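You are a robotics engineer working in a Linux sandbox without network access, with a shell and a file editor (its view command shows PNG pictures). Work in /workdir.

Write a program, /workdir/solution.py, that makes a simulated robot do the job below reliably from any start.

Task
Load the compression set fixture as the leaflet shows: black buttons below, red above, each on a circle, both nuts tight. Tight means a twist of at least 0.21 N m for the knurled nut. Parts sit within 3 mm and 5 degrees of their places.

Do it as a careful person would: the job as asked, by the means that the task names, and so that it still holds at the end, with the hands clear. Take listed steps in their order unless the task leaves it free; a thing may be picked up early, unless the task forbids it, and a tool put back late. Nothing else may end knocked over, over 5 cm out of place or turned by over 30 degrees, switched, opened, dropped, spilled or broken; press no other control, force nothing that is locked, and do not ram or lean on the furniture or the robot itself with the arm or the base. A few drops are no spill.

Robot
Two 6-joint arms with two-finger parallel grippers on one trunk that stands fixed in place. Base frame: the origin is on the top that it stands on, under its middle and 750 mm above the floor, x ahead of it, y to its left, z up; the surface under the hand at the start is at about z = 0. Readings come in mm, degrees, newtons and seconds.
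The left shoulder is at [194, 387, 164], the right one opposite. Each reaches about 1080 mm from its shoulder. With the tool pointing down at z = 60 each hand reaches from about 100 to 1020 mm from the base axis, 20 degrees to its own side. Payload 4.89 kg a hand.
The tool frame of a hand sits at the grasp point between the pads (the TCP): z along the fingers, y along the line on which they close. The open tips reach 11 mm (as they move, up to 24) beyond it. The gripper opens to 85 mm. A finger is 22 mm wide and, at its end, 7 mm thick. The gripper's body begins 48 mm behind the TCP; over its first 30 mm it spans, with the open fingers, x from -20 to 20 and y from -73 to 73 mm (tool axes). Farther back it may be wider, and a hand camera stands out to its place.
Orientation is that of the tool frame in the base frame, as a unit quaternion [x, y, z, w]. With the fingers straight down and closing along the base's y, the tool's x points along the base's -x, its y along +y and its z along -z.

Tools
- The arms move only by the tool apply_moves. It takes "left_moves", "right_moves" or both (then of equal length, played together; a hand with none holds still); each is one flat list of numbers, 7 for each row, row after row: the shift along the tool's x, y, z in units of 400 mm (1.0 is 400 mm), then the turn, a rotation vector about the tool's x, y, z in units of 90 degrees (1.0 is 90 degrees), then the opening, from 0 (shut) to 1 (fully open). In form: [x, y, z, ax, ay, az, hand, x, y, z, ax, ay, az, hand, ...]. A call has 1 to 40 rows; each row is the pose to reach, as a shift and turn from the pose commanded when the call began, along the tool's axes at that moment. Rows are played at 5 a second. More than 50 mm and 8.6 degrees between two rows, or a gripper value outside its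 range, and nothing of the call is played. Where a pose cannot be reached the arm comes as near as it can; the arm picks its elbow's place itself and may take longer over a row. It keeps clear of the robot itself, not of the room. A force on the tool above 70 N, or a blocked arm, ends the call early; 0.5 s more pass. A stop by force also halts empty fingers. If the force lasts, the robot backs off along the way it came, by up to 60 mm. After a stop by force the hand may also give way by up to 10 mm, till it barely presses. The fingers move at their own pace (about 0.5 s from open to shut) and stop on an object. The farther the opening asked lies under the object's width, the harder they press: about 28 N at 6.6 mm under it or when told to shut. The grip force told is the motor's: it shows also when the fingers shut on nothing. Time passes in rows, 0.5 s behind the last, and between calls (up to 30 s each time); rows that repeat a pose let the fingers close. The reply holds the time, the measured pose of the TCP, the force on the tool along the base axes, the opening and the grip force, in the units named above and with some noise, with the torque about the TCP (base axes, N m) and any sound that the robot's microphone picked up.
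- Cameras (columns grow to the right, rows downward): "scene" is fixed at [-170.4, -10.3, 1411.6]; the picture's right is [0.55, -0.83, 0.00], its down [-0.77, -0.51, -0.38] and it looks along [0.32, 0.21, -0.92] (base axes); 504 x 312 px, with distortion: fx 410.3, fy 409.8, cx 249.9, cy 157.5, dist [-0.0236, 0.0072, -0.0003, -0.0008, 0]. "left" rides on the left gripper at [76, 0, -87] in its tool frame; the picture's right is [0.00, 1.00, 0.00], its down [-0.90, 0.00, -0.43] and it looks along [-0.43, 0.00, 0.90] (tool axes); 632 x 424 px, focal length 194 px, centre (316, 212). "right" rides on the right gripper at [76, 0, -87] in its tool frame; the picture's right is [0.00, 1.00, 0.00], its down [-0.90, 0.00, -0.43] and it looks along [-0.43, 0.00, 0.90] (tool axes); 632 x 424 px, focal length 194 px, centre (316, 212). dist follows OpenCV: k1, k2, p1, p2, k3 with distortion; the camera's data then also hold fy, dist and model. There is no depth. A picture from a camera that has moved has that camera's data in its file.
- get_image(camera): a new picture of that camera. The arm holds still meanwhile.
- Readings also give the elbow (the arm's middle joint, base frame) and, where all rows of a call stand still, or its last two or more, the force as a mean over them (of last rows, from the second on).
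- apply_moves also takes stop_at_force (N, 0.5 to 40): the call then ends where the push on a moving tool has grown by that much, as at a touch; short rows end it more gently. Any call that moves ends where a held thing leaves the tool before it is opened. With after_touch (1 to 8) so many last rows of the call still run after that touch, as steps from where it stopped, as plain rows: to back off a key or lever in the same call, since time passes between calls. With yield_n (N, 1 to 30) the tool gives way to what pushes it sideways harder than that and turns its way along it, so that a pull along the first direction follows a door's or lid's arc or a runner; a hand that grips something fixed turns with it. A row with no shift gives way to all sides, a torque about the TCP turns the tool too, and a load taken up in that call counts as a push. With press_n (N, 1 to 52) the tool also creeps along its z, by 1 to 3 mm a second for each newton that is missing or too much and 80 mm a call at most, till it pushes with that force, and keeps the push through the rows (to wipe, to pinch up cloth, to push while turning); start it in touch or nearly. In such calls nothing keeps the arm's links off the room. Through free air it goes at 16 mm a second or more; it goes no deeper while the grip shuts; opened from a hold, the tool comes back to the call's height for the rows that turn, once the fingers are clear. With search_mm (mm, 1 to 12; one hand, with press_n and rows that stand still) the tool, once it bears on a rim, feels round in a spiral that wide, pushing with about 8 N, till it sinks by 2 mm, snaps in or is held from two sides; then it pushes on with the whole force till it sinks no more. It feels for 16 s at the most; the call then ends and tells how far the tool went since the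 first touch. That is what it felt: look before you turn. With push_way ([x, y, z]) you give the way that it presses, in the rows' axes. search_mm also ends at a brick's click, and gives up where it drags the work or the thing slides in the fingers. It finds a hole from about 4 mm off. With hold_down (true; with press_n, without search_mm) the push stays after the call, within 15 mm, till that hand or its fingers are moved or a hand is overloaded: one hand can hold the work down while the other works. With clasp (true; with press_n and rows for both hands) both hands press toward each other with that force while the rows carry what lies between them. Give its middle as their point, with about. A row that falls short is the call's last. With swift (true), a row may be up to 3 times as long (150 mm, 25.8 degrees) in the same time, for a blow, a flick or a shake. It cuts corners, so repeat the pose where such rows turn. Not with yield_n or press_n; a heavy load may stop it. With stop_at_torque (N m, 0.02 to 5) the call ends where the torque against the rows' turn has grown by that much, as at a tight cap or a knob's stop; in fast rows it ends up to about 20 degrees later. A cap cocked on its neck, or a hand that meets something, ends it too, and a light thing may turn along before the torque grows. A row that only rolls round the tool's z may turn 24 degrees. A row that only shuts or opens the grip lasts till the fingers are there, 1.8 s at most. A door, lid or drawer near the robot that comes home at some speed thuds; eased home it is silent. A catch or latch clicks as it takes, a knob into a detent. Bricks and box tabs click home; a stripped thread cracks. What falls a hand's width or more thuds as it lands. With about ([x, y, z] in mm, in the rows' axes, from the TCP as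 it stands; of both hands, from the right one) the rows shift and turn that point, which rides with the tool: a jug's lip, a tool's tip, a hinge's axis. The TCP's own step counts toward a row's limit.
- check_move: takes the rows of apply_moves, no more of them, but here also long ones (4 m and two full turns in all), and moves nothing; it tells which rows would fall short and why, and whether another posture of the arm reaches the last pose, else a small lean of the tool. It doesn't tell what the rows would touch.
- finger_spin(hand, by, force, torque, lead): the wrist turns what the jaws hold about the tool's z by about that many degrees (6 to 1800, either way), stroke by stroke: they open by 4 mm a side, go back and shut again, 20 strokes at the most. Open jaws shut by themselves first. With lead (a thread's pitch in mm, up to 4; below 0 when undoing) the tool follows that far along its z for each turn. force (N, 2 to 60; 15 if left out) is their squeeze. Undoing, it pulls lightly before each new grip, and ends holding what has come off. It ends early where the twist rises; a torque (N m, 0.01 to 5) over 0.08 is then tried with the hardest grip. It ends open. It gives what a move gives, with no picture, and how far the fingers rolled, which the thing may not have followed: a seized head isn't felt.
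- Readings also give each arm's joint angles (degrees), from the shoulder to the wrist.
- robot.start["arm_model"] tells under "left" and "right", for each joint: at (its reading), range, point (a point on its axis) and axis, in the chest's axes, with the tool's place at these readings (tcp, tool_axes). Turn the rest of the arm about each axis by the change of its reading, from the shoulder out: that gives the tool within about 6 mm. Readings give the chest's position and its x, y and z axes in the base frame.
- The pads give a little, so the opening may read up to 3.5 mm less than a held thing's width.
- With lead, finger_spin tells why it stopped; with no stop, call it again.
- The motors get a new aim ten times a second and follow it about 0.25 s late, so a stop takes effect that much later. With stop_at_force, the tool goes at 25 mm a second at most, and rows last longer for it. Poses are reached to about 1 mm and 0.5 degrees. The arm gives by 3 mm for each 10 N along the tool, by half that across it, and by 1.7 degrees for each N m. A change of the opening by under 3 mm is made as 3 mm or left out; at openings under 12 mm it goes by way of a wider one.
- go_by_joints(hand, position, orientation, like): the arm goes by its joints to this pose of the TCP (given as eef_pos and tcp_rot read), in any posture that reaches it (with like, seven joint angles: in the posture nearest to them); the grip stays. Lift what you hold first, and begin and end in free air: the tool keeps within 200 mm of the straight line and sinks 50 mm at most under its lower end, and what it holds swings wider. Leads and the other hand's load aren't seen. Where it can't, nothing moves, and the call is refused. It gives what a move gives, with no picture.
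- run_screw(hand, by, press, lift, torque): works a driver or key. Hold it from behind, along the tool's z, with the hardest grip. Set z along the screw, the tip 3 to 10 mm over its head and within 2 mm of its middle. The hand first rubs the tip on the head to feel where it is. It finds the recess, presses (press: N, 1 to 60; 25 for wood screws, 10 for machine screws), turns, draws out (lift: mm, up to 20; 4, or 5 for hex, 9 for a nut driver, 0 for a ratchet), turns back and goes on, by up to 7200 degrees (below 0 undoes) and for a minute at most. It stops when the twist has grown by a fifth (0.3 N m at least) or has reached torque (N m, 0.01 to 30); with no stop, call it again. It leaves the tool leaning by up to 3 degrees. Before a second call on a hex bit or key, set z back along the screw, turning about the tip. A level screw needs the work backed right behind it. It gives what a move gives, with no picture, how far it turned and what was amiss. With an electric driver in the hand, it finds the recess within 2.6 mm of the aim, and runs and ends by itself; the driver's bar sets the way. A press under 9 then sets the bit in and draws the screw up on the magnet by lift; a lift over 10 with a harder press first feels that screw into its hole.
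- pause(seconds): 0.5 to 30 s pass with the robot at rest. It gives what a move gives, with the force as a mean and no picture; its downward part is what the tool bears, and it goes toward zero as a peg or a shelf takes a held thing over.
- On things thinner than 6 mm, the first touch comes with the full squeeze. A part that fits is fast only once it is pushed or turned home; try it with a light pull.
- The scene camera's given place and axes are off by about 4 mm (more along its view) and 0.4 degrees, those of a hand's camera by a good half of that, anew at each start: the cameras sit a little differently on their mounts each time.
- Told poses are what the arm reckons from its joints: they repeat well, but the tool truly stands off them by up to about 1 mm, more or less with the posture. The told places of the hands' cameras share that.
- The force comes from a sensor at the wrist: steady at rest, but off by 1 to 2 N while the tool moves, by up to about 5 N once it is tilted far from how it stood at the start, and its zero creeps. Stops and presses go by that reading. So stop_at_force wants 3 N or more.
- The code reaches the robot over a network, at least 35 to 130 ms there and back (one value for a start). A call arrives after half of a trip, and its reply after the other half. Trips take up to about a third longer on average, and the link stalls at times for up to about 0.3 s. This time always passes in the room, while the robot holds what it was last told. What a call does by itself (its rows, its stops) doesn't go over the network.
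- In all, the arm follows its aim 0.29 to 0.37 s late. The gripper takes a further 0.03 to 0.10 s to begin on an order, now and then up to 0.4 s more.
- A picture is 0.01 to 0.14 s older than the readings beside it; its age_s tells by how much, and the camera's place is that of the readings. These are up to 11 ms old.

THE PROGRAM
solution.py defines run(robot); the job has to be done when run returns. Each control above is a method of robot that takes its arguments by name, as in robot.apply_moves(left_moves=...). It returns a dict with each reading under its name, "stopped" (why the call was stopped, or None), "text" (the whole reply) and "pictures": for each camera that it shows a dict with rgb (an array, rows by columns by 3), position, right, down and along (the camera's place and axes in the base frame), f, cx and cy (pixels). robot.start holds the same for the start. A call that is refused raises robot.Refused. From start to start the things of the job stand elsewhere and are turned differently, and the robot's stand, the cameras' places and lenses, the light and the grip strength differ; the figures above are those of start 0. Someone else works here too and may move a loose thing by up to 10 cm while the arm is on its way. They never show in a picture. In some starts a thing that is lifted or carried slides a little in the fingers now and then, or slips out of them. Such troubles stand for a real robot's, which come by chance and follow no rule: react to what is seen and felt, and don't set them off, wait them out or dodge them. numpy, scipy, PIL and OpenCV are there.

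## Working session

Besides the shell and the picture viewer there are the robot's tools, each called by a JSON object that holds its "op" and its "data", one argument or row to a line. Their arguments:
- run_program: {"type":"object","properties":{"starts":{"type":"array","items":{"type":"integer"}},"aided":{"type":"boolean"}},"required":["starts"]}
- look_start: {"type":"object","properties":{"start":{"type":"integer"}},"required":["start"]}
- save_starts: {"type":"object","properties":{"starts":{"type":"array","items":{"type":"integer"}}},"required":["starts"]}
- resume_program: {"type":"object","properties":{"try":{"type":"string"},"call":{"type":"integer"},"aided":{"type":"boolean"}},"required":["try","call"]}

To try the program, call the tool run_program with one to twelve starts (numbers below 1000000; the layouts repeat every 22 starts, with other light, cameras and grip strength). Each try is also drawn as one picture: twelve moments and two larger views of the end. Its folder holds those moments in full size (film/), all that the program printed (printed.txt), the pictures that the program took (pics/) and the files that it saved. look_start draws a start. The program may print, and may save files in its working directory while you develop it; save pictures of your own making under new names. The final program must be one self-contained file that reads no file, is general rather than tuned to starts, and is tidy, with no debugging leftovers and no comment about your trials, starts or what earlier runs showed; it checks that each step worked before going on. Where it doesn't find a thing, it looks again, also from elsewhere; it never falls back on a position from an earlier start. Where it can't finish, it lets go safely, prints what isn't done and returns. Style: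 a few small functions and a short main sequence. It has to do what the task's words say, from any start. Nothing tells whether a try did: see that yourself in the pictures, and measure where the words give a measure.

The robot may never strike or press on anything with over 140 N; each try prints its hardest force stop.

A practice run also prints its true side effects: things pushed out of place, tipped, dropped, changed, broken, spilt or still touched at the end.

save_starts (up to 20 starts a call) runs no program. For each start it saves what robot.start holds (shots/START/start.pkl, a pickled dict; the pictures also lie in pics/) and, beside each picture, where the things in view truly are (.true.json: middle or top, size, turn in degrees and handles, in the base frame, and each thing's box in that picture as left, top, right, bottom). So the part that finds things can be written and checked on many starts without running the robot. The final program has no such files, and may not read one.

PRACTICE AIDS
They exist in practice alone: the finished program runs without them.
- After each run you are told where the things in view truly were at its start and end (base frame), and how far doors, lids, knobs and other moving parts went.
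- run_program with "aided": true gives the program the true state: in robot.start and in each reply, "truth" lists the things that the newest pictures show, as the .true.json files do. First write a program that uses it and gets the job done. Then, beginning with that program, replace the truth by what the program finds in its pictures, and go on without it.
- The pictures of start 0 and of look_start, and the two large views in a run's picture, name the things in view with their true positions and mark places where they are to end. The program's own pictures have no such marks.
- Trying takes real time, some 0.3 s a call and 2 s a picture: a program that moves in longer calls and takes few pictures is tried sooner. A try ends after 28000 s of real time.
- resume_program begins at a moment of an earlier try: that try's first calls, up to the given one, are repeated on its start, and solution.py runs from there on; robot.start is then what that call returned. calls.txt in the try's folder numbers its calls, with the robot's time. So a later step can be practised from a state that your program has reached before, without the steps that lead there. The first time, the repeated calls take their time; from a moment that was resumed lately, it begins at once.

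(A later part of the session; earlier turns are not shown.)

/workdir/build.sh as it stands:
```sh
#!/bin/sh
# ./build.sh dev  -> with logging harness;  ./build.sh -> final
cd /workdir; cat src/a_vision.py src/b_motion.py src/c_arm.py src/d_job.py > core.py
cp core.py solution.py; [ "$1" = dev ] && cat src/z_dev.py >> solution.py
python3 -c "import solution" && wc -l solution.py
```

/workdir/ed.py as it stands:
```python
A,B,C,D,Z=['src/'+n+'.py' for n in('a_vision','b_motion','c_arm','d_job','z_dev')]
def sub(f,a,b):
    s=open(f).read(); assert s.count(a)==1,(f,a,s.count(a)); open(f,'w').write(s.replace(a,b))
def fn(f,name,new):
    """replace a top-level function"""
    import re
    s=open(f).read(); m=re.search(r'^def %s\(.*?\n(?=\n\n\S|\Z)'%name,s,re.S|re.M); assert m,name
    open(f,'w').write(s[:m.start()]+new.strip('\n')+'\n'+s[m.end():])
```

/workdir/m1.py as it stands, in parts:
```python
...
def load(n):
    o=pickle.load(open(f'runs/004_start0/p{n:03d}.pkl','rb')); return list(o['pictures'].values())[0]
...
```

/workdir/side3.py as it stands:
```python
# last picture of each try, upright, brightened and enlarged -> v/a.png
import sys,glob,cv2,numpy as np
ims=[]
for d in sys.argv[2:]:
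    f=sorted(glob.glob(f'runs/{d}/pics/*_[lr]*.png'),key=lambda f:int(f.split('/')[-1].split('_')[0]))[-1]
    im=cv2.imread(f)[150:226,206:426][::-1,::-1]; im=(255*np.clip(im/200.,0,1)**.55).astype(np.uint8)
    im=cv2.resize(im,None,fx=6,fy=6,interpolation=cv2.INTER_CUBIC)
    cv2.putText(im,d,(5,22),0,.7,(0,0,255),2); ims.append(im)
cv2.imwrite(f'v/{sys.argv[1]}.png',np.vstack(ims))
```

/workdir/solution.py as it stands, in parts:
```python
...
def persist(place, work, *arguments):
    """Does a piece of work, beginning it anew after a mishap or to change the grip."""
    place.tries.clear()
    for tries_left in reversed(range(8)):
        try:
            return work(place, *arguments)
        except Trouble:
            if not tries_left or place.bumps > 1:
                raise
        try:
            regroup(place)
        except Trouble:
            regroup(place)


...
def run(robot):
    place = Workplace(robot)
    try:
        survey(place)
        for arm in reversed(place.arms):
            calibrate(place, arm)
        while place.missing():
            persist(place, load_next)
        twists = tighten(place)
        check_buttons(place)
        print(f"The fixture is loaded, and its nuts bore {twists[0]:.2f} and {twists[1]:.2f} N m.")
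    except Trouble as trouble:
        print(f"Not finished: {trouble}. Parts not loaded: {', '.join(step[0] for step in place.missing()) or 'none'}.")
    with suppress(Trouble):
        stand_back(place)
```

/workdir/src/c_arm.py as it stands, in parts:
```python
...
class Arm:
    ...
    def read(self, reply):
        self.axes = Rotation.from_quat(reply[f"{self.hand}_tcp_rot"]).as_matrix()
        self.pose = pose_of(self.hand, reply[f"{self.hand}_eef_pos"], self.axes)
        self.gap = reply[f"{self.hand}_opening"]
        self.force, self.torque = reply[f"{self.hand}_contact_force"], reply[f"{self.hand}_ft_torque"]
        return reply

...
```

View /workdir/v/a.png

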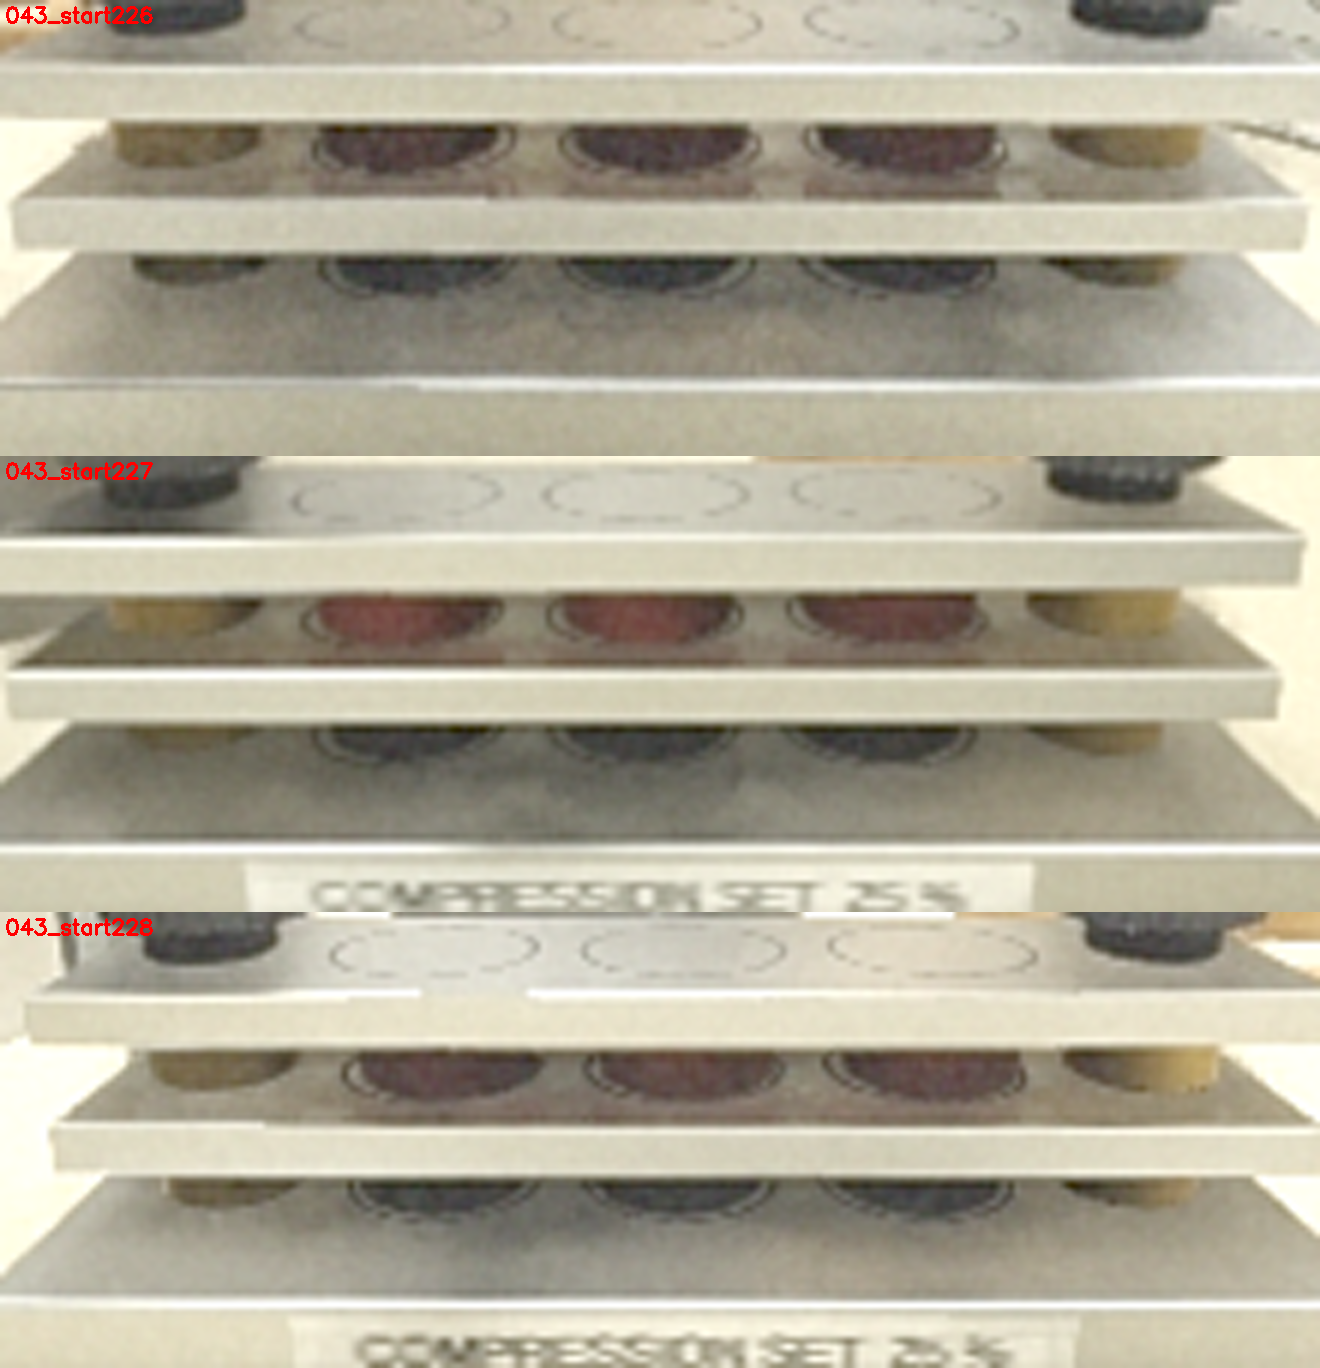

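View /workdir/v/b.png

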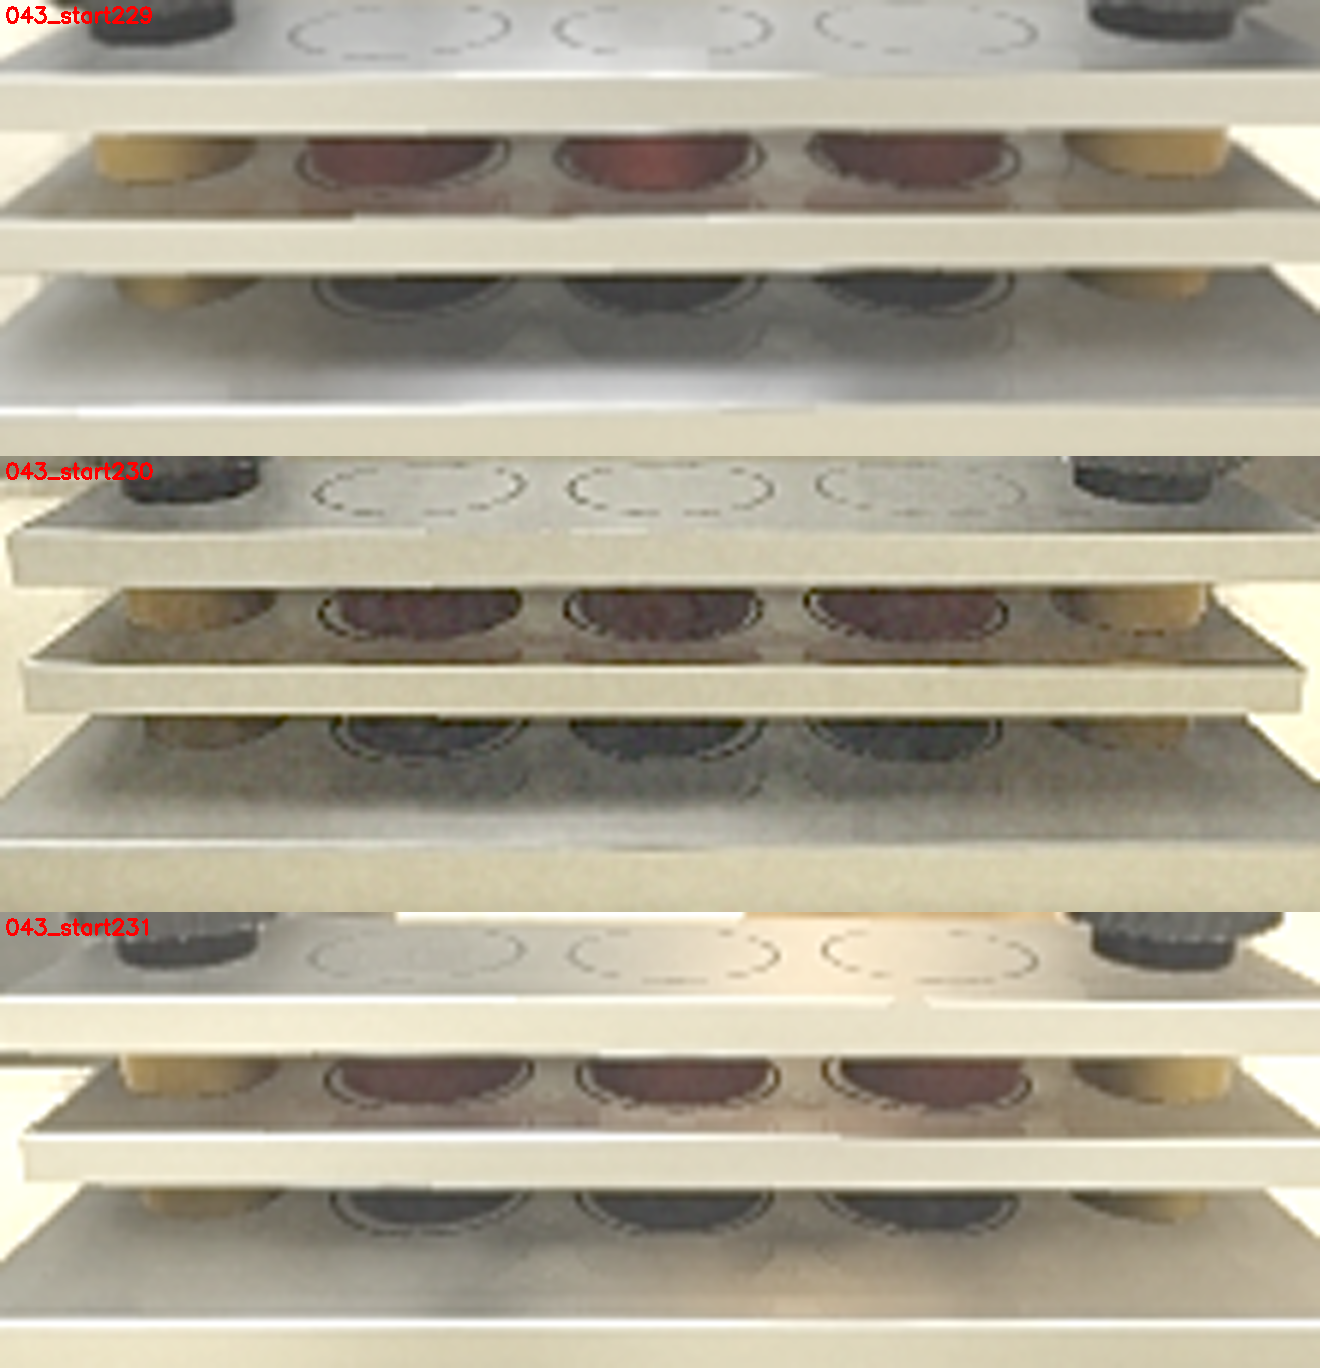

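```bash
cd /workdir && python3 - <<'E'
from ed import *
sub(D,'''        except Trouble:
            if not tries_left or place.bumps > 1:
                raise
''','''        except Trouble as trouble:
            if not tries_left or place.bumps > 1:
                raise
            print(f"Beginning a step anew, as {trouble}.")
''')
E
./build.sh; diff final_v1.py solution.py; cp solution.py final_v2.py; md5sum solution.py
```

```text
1447 solution.py
1281c1281
<         except Trouble:
---
>         except Trouble as trouble:
1283a1284
>             print(f"Beginning a step anew, as {trouble}.")
7a9a93ddffb7c91970432bf59b6028e8  solution.py
```

{"op": "run_program", "data": {
  "starts": [232,233,234,235,236]
}}

```text
start 232: the program ran to its end; ended at 1260 s after 705 calls; force stops 0; side effects: none; picture: runs/044_start232/film.png
truly, at the start (base frame, mm): fixture base middle [150.0, 72.0, 34.0], turned 88.0 degrees; set button middle [230.0, -57.0, 6.0], turned 67.0 degrees; set button middle [426.0, 8.0, 6.0], turned -158.0 degrees; set button middle [316.0, 43.0, 6.0], turned 65.0 degrees; spacer ring middle [232.0, 273.0, 5.0], turned -75.0 degrees; spacer ring middle [303.0, 282.0, 5.0], turned 63.0 degrees; platen middle [262.0, 559.0, 18.0], turned -123.0 degrees; set button middle [264.0, 201.0, 6.0], turned 138.0 degrees; set button middle [324.0, 182.0, 6.0], turned -163.0 degrees; spacer ring middle [365.0, 126.0, 5.0], turned -166.0 degrees; spacer ring middle [389.0, 56.0, 5.0], turned -89.0 degrees; platen middle [343.0, 507.0, 18.0], turned -123.0 degrees; knurled nut middle [126.0, 228.0, 9.0], turned 49.0 degrees; knurled nut middle [309.0, 373.0, 9.0], turned 46.0 degrees; plate rest middle [302.0, 533.0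, 7.0], turned -123.0 degrees; leaflet middle [597.0, 285.0, 133.0], turned -90.0 degrees
truly, at the end (base frame, mm): fixture base middle [149.0, 72.0, 34.0], turned 88.0 degrees; platen middle [150.0, 72.0, 53.0], turned 88.0 degrees; platen middle [149.0, 71.0, 33.0], turned 88.0 degrees; knurled nut middle [153.0, 148.0, 66.0], turned -95.0 degrees; knurled nut middle [146.0, -4.0, 66.0], turned -31.0 degrees; guide pin middle [415.0, -326.0, 50.0], turned -90.0 degrees; core pin middle [415.0, -378.0, 26.0], turned -90.0 degrees; leaflet middle [599.0, -460.0, 133.0], turned -90.0 degrees; rubber charge middle [380.0, -240.0, 6.0], turned -85.0 degrees; core pin middle [415.0, -430.0, 26.0], turned -90.0 degrees; inner tube middle [310.0, -265.0, 12.0], turned -90.0 degrees; pin block middle [415.0, -430.0, 10.0], turned -90.0 degrees; inner tube middle [310.0, -197.0, 12.0], turned -90.0 degrees; rubber charge middle [380.0, -152.0, 6.0], turned -94.0 degrees; core pin middle [415.0, -482.0, 26.0], turned -90.0 degrees; guide pin middle [415.0, -534.0, 50.0], turned -90.0 degrees
Beginning a step anew, as a ring did not stay in the hand.
Beginning a step anew, as a red did not stay in the hand.
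Not finished: the buttons are not all seen on their circles. Parts not loaded: none.

start 233: the program ran to its end; ended at 1121 s after 595 calls; force stops 0; side effects: none; picture: runs/044_start233/film.png
truly, at the start (base frame, mm): fixture base middle [295.0, 373.0, 34.0], turned 105.0 degrees; set button middle [314.0, 203.0, 6.0], turned -132.0 degrees; set button middle [194.0, 230.0, 6.0], turned -96.0 degrees; set button middle [159.0, 313.0, 6.0], turned -131.0 degrees; spacer ring middle [327.0, 124.0, 5.0], turned -19.0 degrees; spacer ring middle [515.0, 2.0, 5.0], turned -103.0 degrees; platen middle [221.0, 625.0, 18.0], turned -92.0 degrees; set button middle [275.0, 38.0, 6.0], turned -154.0 degrees; set button middle [444.0, 316.0, 6.0], turned -149.0 degrees; set button middle [413.0, 231.0, 6.0], turned 171.0 degrees; spacer ring middle [367.0, 63.0, 5.0], turned -84.0 degrees; platen middle [317.0, 622.0, 18.0], turned -92.0 degrees; knurled nut middle [422.0, 609.0, 9.0], turned -19.0 degrees; knurled nut middle [405.0, 381.0, 9.0], turned -160.0 degrees; rubber charge middle [380.0, -52.0, 6.0], turned -94.0 degrees; inner tube middle [310.0, -29.0, 12.0], turned -90.0 degrees
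truly, at the end (base frame, mm): fixture base middle [294.0, 373.0, 34.0], turned 105.0 degrees; set button middle [304.0, 334.0, 23.0], turned 169.0 degrees; set button middle [294.0, 373.0, 23.0], turned -96.0 degrees; set button middle [284.0, 412.0, 23.0], turned -130.0 degrees; spacer ring middle [314.0, 300.0, 22.0], turned -117.0 degrees; platen middle [293.0, 373.0, 54.0], turned -75.0 degrees; set button middle [294.0, 373.0, 43.0], turned -5.0 degrees; set button middle [304.0, 334.0, 43.0], turned 135.0 degrees; set button middle [284.0, 412.0, 43.0], turned -114.0 degrees; spacer ring middle [274.0, 446.0, 42.0], turned 92.0 degrees; spacer ring middle [314.0, 300.0, 42.0], turned -103.0 degrees; platen middle [294.0, 373.0, 33.0], turned -75.0 degrees; knurled nut middle [314.0, 300.0, 67.0], turned -74.0 degrees; knurled nut middle [274.0, 446.0, 67.0], turned 33.0 degrees; guide pin middle [415.0, -226.0, 50.0], turned -90.0 degrees; leaflet middle [599.0, -360.0, 133.0], turned -90.0 degrees
Beginning a step anew, as a ring did not stay in the hand.
The fixture is loaded, and its nuts bore 0.32 and 0.42 N m.

start 234: the program ran to its end; ended at 1281 s after 672 calls; force stops 0; side effects: none; picture: runs/044_start234/film.png
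truly, at the start (base frame, mm): fixture base middle [290.0, 345.0, 34.0], turned -90.0 degrees; set button middle [67.0, 275.0, 6.0], turned -99.0 degrees; set button middle [405.0, 108.0, 6.0], turned 35.0 degrees; set button middle [394.0, 228.0, 6.0], turned 150.0 degrees; spacer ring middle [213.0, 74.0, 5.0], turned -157.0 degrees; platen middle [279.0, 638.0, 18.0], turned -126.0 degrees; set button middle [399.0, 394.0, 6.0], turned 34.0 degrees; set button middle [364.0, 164.0, 6.0], turned 122.0 degrees; set button middle [414.0, 19.0, 6.0], turned 71.0 degrees; spacer ring middle [184.0, 322.0, 5.0], turned 49.0 degrees; spacer ring middle [505.0, 37.0, 5.0], turned -4.0 degrees; platen middle [356.0, 581.0, 18.0], turned -126.0 degrees; knurled nut middle [550.0, 154.0, 9.0], turned 137.0 degrees; knurled nut middle [278.0, 184.0, 9.0], turned -25.0 degrees; rubber charge middle [380.0, -52.0, 6.0], turned -94.0 degrees; inner tube middle [310.0, -29.0, 12.0], turned -90.0 degrees
truly, at the end (base frame, mm): fixture base middle [289.0, 345.0, 34.0], turned -90.0 degrees; set button middle [288.0, 384.0, 23.0], turned -83.0 degrees; set button middle [289.0, 305.0, 23.0], turned 128.0 degrees; set button middle [289.0, 344.0, 23.0], turned 71.0 degrees; spacer ring middle [289.0, 269.0, 42.0], turned 102.0 degrees; platen middle [289.0, 345.0, 54.0], turned -90.0 degrees; set button middle [288.0, 385.0, 43.0], turned 136.0 degrees; set button middle [288.0, 305.0, 43.0], turned 137.0 degrees; set button middle [289.0, 345.0, 43.0], turned 102.0 degrees; spacer ring middle [289.0, 421.0, 42.0], turned 3.0 degrees; spacer ring middle [290.0, 269.0, 22.0], turned 159.0 degrees; platen middle [289.0, 345.0, 33.0], turned -90.0 degrees; knurled nut middle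 [289.0, 269.0, 67.0], turned 3.0 degrees; knurled nut middle [289.0, 421.0, 67.0], turned -43.0 degrees; guide pin middle [415.0, -226.0, 50.0], turned -90.0 degrees; leaflet middle [599.0, -360.0, 133.0], turned -90.0 degrees
Beginning a step anew, as a ring did not stay in the hand.
Beginning a step anew, as a ring did not stay in the hand.
Beginning a step anew, as a ring did not stay in the hand.
Beginning a step anew, as a red did not stay in the hand.
The fixture is loaded, and its nuts bore 0.57 and 0.27 N m.

start 235: the program ran to its end; ended at 1086 s after 581 calls; force stops 0; side effects: none; picture: runs/044_start235/film.png
truly, at the start (base frame, mm): fixture base middle [240.0, 206.0, 34.0], turned 96.0 degrees; set button middle [128.0, -68.0, 6.0], turned -62.0 degrees; set button middle [327.0, 178.0, 6.0], turned -71.0 degrees; set button middle [383.0, 115.0, 6.0], turned -166.0 degrees; spacer ring middle [291.0, 58.0, 5.0], turned 80.0 degrees; spacer ring middle [544.0, 66.0, 5.0], turned 103.0 degrees; platen middle [244.0, 610.0, 18.0], turned -116.0 degrees; set button middle [107.0, 295.0, 6.0], turned -117.0 degrees; set button middle [357.0, 260.0, 6.0], turned -48.0 degrees; set button middle [347.0, 40.0, 6.0], turned 96.0 degrees; spacer ring middle [378.0, 173.0, 5.0], turned 178.0 degrees; spacer ring middle [455.0, 186.0, 5.0], turned -39.0 degrees; platen middle [330.0, 568.0, 18.0], turned -116.0 degrees; knurled nut middle [405.0, 371.0, 9.0], turned -45.0 degrees; knurled nut middle [439.0, 499.0, 9.0], turned -98.0 degrees; rubber charge middle [380.0, -102.0, 6.0], turned -94.0 degrees
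truly, at the end (base frame, mm): fixture base middle [239.0, 206.0, 34.0], turned 96.0 degrees; platen middle [239.0, 205.0, 54.0], turned 96.0 degrees; platen middle [239.0, 206.0, 33.0], turned 96.0 degrees; knurled nut middle [247.0, 130.0, 67.0], turned -56.0 degrees; knurled nut middle [231.0, 281.0, 67.0], turned -153.0 degrees; guide pin middle [415.0, -276.0, 50.0], turned -90.0 degrees; leaflet middle [599.0, -410.0, 133.0], turned -90.0 degrees; core pin middle [415.0, -328.0, 26.0], turned -90.0 degrees; core pin middle [415.0, -380.0, 26.0], turned -90.0 degrees; pin block middle [415.0, -380.0, 10.0], turned -90.0 degrees; core pin middle [415.0, -432.0, 26.0], turned -90.0 degrees; guide pin middle [415.0, -484.0, 50.0], turned -90.0 degrees; rubber charge middle [380.0, -190.0, 6.0], turned -85.0 degrees; inner tube middle [310.0, -215.0, 12.0], turned -90.0 degrees; mould base middle [290.0, -380.0, 12.0], turned -90.0 degrees; inner tube middle [310.0, -147.0, 12.0], turned -90.0 degrees
The fixture is loaded, and its nuts bore 0.32 and 0.28 N m.

start 236: the program ran to its end; ended at 1079 s after 581 calls; force stops 0; side effects: none; picture: runs/044_start236/film.png
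truly, at the start (base frame, mm): fixture base middle [290.0, 245.0, 34.0], turned -90.0 degrees; set button middle [441.0, 150.0, 6.0], turned -31.0 degrees; set button middle [452.0, 48.0, 6.0], turned 94.0 degrees; set button middle [169.0, -34.0, 6.0], turned -88.0 degrees; spacer ring middle [219.0, 79.0, 5.0], turned 28.0 degrees; spacer ring middle [177.0, 346.0, 5.0], turned 31.0 degrees; platen middle [306.0, 508.0, 18.0], turned -78.0 degrees; set button middle [402.0, 256.0, 6.0], turned -26.0 degrees; set button middle [310.0, 72.0, 6.0], turned 180.0 degrees; set button middle [151.0, 199.0, 6.0], turned 130.0 degrees; spacer ring middle [416.0, 373.0, 5.0], turned 93.0 degrees; spacer ring middle [99.0, -50.0, 5.0], turned 130.0 degrees; platen middle [400.0, 528.0, 18.0], turned -78.0 degrees; knurled nut middle [224.0, 21.0, 9.0], turned -58.0 degrees; knurled nut middle [539.0, -24.0, 9.0], turned -167.0 degrees; plate rest middle [353.0, 518.0, 7.0], turned -78.0 degrees
truly, at the end (base frame, mm): fixture base middle [290.0, 245.0, 34.0], turned -90.0 degrees; spacer ring middle [290.0, 321.0, 42.0], turned 9.0 degrees; platen middle [290.0, 245.0, 53.0], turned 89.0 degrees; set button middle [289.0, 244.0, 43.0], turned -11.0 degrees; set button middle [290.0, 205.0, 43.0], turned 130.0 degrees; spacer ring middle [290.0, 169.0, 42.0], turned 129.0 degrees; platen middle [290.0, 245.0, 33.0], turned 90.0 degrees; knurled nut middle [290.0, 169.0, 67.0], turned -148.0 degrees; knurled nut middle [290.0, 321.0, 66.0], turned 136.0 degrees; guide pin middle [415.0, -326.0, 50.0], turned -90.0 degrees; core pin middle [415.0, -378.0, 26.0], turned -90.0 degrees; leaflet middle [599.0, -460.0, 133.0], turned -90.0 degrees; rubber charge middle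 [380.0, -240.0, 6.0], turned -85.0 degrees; core pin middle [415.0, -430.0, 26.0], turned -90.0 degrees; inner tube middle [310.0, -265.0, 12.0], turned -90.0 degrees; pin block middle [415.0, -430.0, 10.0], turned -90.0 degrees
The fixture is loaded, and its nuts bore 0.32 and 0.30 N m.
```

```bash
cd /workdir; ls runs/044_start232/pics | grep png | sort -n | tail -5; python3 - <<'E'
import glob,cv2,numpy as np
fs=sorted(glob.glob('/workdir/runs/044_start232/pics/*_[lr]*.png'),key=lambda f:int(f.split('/')[-1].split('_')[0]))[-3:]
ims=[]
for f in fs:
    im=cv2.imread(f)[130:236,196:436][::-1,::-1]; im=(255*np.clip(im/200.,0,1)**.55).astype(np.uint8)
    im=cv2.resize(im,None,fx=5,fy=5,interpolation=cv2.INTER_CUBIC); cv2.putText(im,f[-14:],(5,22),0,.7,(0,0,255),2); ims.append(im)
    print(open(f[:-3]+'json').read())
cv2.imwrite('/workdir/v/a.png',np.vstack(ims))
E
python3 side3.py b 044_start235 044_start236
```

```text
743_right.png
747_right.png
750_right.png
756_right.png
759_right.png
{"position": [329.9, 67.6, 102.8], "right": [-0.0392, -0.9992, -0.0046], "down": [-0.2811, 0.0066, 0.9597], "along": [-0.9589, 0.0389, -0.2812], "f": 193.9, "cx": 316.0, "cy": 212.0, "age_s": 0.118}
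{"position": [310.5, -8.6, 102.1], "right": [-0.4543, -0.8908, -0.0022], "down": [-0.251, 0.1257, 0.9598], "along": [-0.8547, 0.4366, -0.2808], "f": 193.9, "cx": 316.0, "cy": 212.0, "age_s": 0.135}
{"position": [316.1, 142.8, 103.5], "right": [0.3829, -0.9237, -0.0027], "down": [-0.2664, -0.1132, 0.9572], "along": [-0.8846, -0.3658, -0.2894], "f": 193.9, "cx": 316.0, "cy": 212.0, "age_s": 0.11}
```

View /workdir/v/a.png

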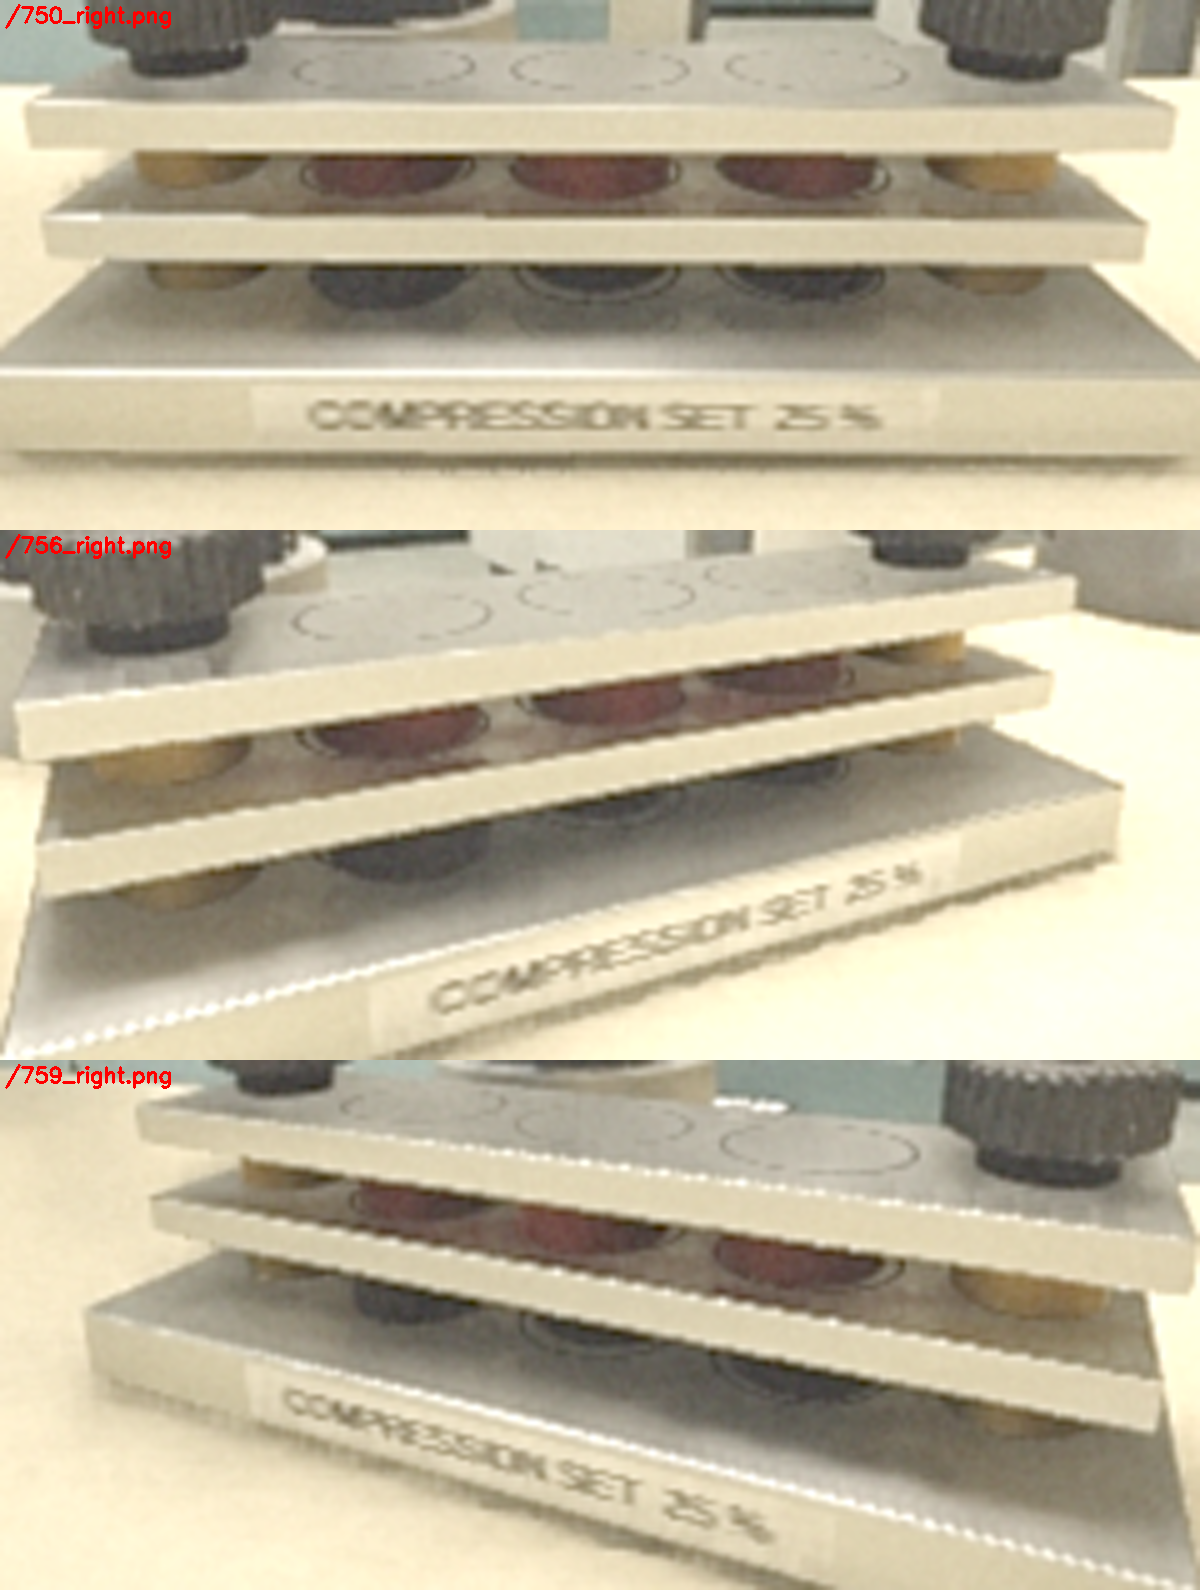

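View /workdir/v/b.png

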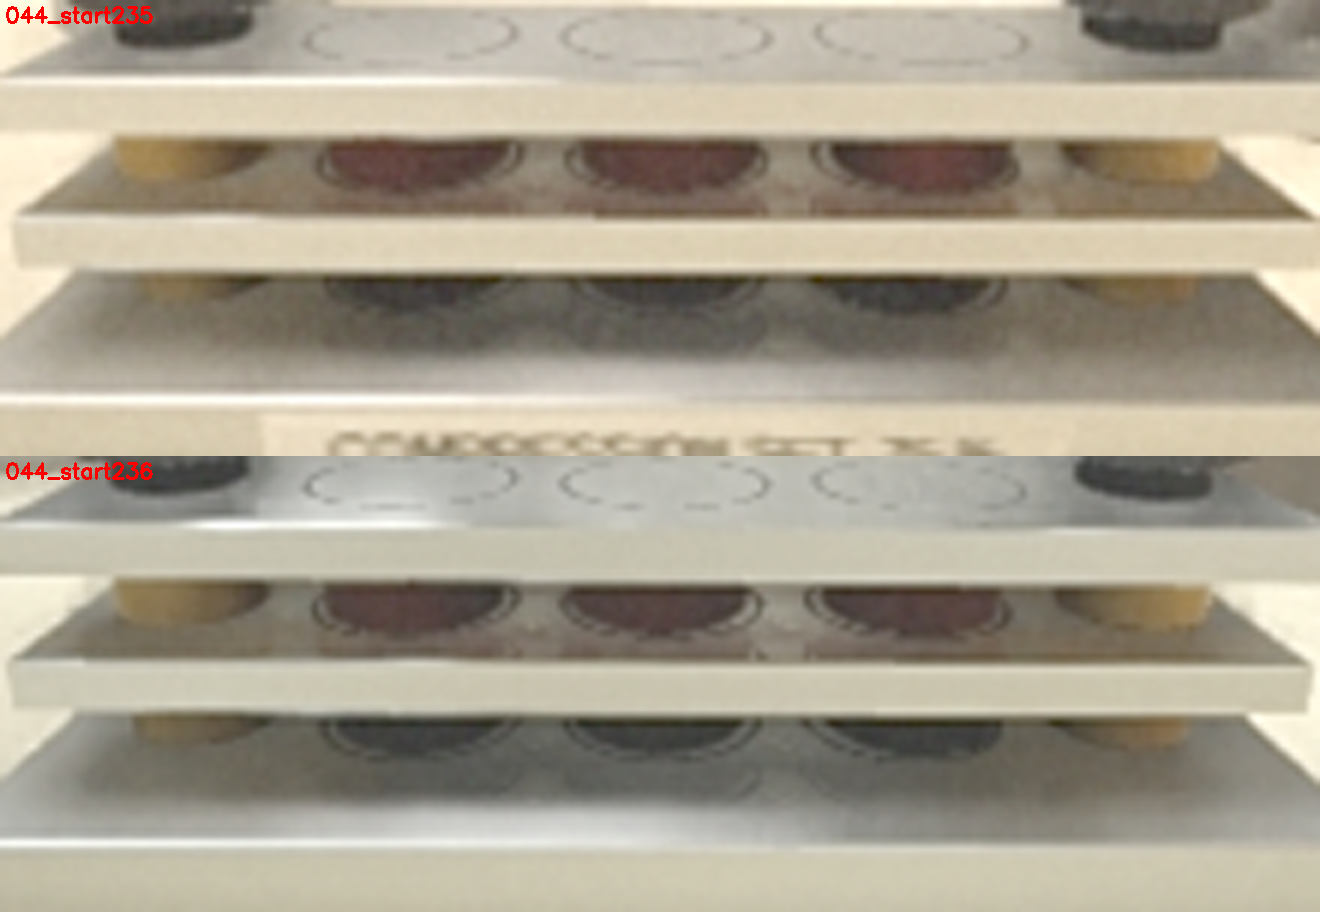

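```bash
cd /workdir; python3 - <<'E'
import glob,json,numpy as np
d='runs/044_start232'
calls=[l.split() for l in open(d+'/calls.txt')]
pics=sorted(glob.glob(d+'/pics/*.json'),key=lambda f:int(f.split('/')[-1].split('_')[0]))
g=[c for c in calls if c[-1]=='get_image']
pics=[p for p in pics if not p.split('/')[-1].startswith('000')]
print(len(g),len(pics),len(calls))
for c,p in list(zip(g,pics))[20:]:
    j=json.load(open(p)); a=np.array(j['along'])
    print(c[0],c[1],p.split('/')[-1][:-5],np.round(j['position']).astype(int),round(np.degrees(np.arctan2(a[1],a[0]))),round(np.degrees(np.arcsin(a[2]))))
E
```

```text
91 91 705
73 107.1 088_left [292 146 191] -15 -64
81 121.6 098_left [222  14 208] -167 -65
88 136.9 107_left [222  12 208] -168 -65
92 144.1 112_left [338 105 191] -46 -65
99 154.7 120_left [101 201 207] -46 -65
104 160.1 126_left [ 91 158 256] -19 -65
108 165.6 130_left [128 192 208] -60 -65
111 170.2 134_left [139 112 205] 30 -65
120 184.0 144_left [119 214 208] -62 -65
123 188.6 147_left [124  57 205] 28 -65
132 206.8 158_left [ 79 150 208] -2 -65
136 212.3 162_left [353  27 191] -16 -65
143 224.6 170_left [190  95 208] -124 -65
149 234.5 177_left [191  95 208] -123 -65
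153 239.2 181_left [210  16 190] -75 -64
160 249.6 189_left [172 144 208] -107 -65
163 254.1 193_left [122  80 206] -17 -64
173 269.8 204_left [173 144 214] -108 -65
176 274.4 207_left [122  82 206] -18 -64
180 278.3 211_left [252  81 190] -30 -64
187 289.2 219_left [156 187 209] -92 -65
193 298.9 226_left [155 187 208] -92 -65
198 307.0 231_left [305 446 202] 57 -65
208 323.6 242_left [155 148 212] -92 -64
211 328.1 245_left [120  73 205] -3 -65
214 332.7 249_left [154 147 212] -92 -65
223 349.3 258_left [155 147 213] -92 -65
227 354.0 263_left [251 334 193] -45 -65
234 365.3 270_left [ 86  35 229] -33 -65
241 379.9 278_left [ 85  36 228] -33 -64
245 384.5 282_left [206 299 204] -45 -77
252 394.9 290_left [129 176 243] -47 -76
255 399.5 293_left [128  51 205] 42 -65
264 417.0 303_left [116 150 242] -3 -76
268 421.6 307_left [250 181 191] 0 -65
274 430.7 313_left [250 182 190] 0 -65
278 434.9 317_left [242 143 191] -15 -65
285 446.9 325_left [173 102 227] -108 -65
291 456.8 331_left [173 104 228] -108 -64
295 461.7 336_left [210 253 191] -44 -65
302 472.3 343_left [154 145 229] -92 -65
305 476.9 346_left [122  73 205] -2 -65
313 491.0 355_left [153 147 228] -92 -65
322 511.6 364_right [243 303 194] 135 -64
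329 522.3 372_right [152  37 230] 89 -65
335 532.0 378_right [149  38 229] 88 -64
338 536.6 381_right [181  72 207] 178 -64
346 553.5 390_left [245 528 217] 57 -77
356 570.7 401_left [152 110 245] -92 -77
359 575.3 404_left [121  72 206] -2 -65
362 580.0 407_left [152 110 245] -91 -76
372 598.6 417_left [153 112 249] -92 -76
376 604.2 422_left [276 392 203] -31 -76
387 622.8 433_left [121 -28 270] 43 -77
390 627.6 436_left [130  93 206] -46 -65
404 648.1 451_left [181  13 268] -153 -77
412 667.9 459_right [106 156 193] 75 -65
423 686.4 471_right [217 109 259] 148 -65
437 705.9 485_right [ 79 135 258] 12 -65
440 711.6 489_right [204  94 259] 132 -65
510 915.1 563_right [211 -41 259] 148 -64
581 1128.4 638_right [225 128 250] 163 -64
604 1152.0 661_right [209 -42 250] 147 -65
624 1171.7 681_right [210 -42 251] 148 -64
647 1194.6 705_right [216 109 251] 148 -64
664 1213.2 722_right [211 -43 250] 148 -64
685 1233.0 743_right [164 -76 252] 104 -64
688 1237.7 747_right [180  82 207] -166 -64
691 1241.5 750_right [330  68 103] 178 -16
697 1244.7 756_right [310  -9 102] 153 -16
700 1248.4 759_right [316 143 104] -158 -17
```

```bash
cd /workdir && ./build.sh dev
```

```text
1529 solution.py
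```

{"op": "run_program", "data": {
  "starts": [232,254],
  "aided": true
}}

```text
start 232: the program ran to its end; ended at 1277 s after 676 calls; force stops 0; side effects: none; picture: runs/045_start232/film.png
truly, at the start (base frame, mm): fixture base middle [150.0, 72.0, 34.0], turned 88.0 degrees; set button middle [230.0, -57.0, 6.0], turned 67.0 degrees; set button middle [426.0, 8.0, 6.0], turned -158.0 degrees; set button middle [316.0, 43.0, 6.0], turned 65.0 degrees; spacer ring middle [232.0, 273.0, 5.0], turned -75.0 degrees; spacer ring middle [303.0, 282.0, 5.0], turned 63.0 degrees; platen middle [262.0, 559.0, 18.0], turned -123.0 degrees; set button middle [264.0, 201.0, 6.0], turned 138.0 degrees; set button middle [324.0, 182.0, 6.0], turned -163.0 degrees; spacer ring middle [365.0, 126.0, 5.0], turned -166.0 degrees; spacer ring middle [389.0, 56.0, 5.0], turned -89.0 degrees; platen middle [343.0, 507.0, 18.0], turned -123.0 degrees; knurled nut middle [126.0, 228.0, 9.0], turned 49.0 degrees; knurled nut middle [309.0, 373.0, 9.0], turned 46.0 degrees; plate rest middle [302.0, 533.0, 7.0], turned -123.0 degrees; leaflet middle [597.0, 285.0, 133.0], turned -90.0 degrees
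truly, at the end (base frame, mm): fixture base middle [150.0, 72.0, 34.0], turned 88.0 degrees; platen middle [149.0, 73.0, 54.0], turned 87.0 degrees; platen middle [150.0, 72.0, 33.0], turned 87.0 degrees; knurled nut middle [153.0, 148.0, 67.0], turned -68.0 degrees; knurled nut middle [146.0, -4.0, 67.0], turned 13.0 degrees; guide pin middle [415.0, -326.0, 50.0], turned -90.0 degrees; core pin middle [415.0, -378.0, 26.0], turned -90.0 degrees; leaflet middle [599.0, -460.0, 133.0], turned -90.0 degrees; rubber charge middle [380.0, -240.0, 6.0], turned -85.0 degrees; core pin middle [415.0, -430.0, 26.0], turned -90.0 degrees; inner tube middle [310.0, -265.0, 12.0], turned -90.0 degrees; pin block middle [415.0, -430.0, 10.0], turned -90.0 degrees; inner tube middle [310.0, -197.0, 12.0], turned -90.0 degrees; rubber charge middle [380.0, -152.0, 6.0], turned -94.0 degrees; core pin middle [415.0, -482.0, 26.0], turned -90.0 degrees; guide pin middle [415.0, -534.0, 50.0], turned -90.0 degrees
Beginning a step anew, as a ring did not stay in the hand.
Beginning a step anew, as a red did not stay in the hand.
Beginning a step anew, as a red had fallen over.
Beginning a step anew, as a red had fallen over.
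The fixture is loaded, and its nuts bore 0.44 and 0.39 N m.
loaded 14 sim 1277s calls 676 pics 90 real 1711s

start 254: the program ran to its end; ended at 1190 s after 668 calls; force stops 0; side effects: none; picture: runs/045_start254/film.png
truly, at the start (base frame, mm): fixture base middle [150.0, 72.0, 34.0], turned 88.0 degrees; set button middle [230.0, -57.0, 6.0], turned 67.0 degrees; set button middle [426.0, 8.0, 6.0], turned -158.0 degrees; set button middle [316.0, 43.0, 6.0], turned 65.0 degrees; spacer ring middle [232.0, 273.0, 5.0], turned -75.0 degrees; spacer ring middle [303.0, 282.0, 5.0], turned 63.0 degrees; platen middle [262.0, 559.0, 18.0], turned -123.0 degrees; set button middle [264.0, 201.0, 6.0], turned 138.0 degrees; set button middle [324.0, 182.0, 6.0], turned -163.0 degrees; spacer ring middle [365.0, 126.0, 5.0], turned -166.0 degrees; spacer ring middle [389.0, 56.0, 5.0], turned -89.0 degrees; platen middle [343.0, 507.0, 18.0], turned -123.0 degrees; knurled nut middle [126.0, 228.0, 9.0], turned 49.0 degrees; knurled nut middle [309.0, 373.0, 9.0], turned 46.0 degrees; plate rest middle [302.0, 533.0, 7.0], turned -123.0 degrees; leaflet middle [597.0, 285.0, 133.0], turned -90.0 degrees
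truly, at the end (base frame, mm): fixture base middle [149.0, 72.0, 34.0], turned 88.0 degrees; set button middle [147.0, 72.0, 23.0], turned 37.0 degrees; set button middle [153.0, 32.0, 23.0], turned 99.0 degrees; set button middle [151.0, 111.0, 23.0], turned 3.0 degrees; spacer ring middle [152.0, 148.0, 42.0], turned -17.0 degrees; spacer ring middle [146.0, -4.0, 42.0], turned 73.0 degrees; platen middle [150.0, 73.0, 53.0], turned 88.0 degrees; set button middle [151.0, 111.0, 43.0], turned -21.0 degrees; set button middle [150.0, 72.0, 43.0], turned 89.0 degrees; set button middle [149.0, 32.0, 43.0], turned 88.0 degrees; spacer ring middle [147.0, -4.0, 22.0], turned 27.0 degrees; spacer ring middle [153.0, 148.0, 22.0], turned -47.0 degrees; platen middle [149.0, 72.0, 33.0], turned 88.0 degrees; knurled nut middle [153.0, 148.0, 67.0], turned -36.0 degrees; knurled nut middle [146.0, -4.0, 66.0], turned 22.0 degrees; guide pin middle [415.0, -326.0, 50.0], turned -90.0 degrees
Not finished: the buttons are not all seen on their circles. Parts not loaded: none.
loaded 14 sim 1190s calls 668 pics 85 real 1941s
```

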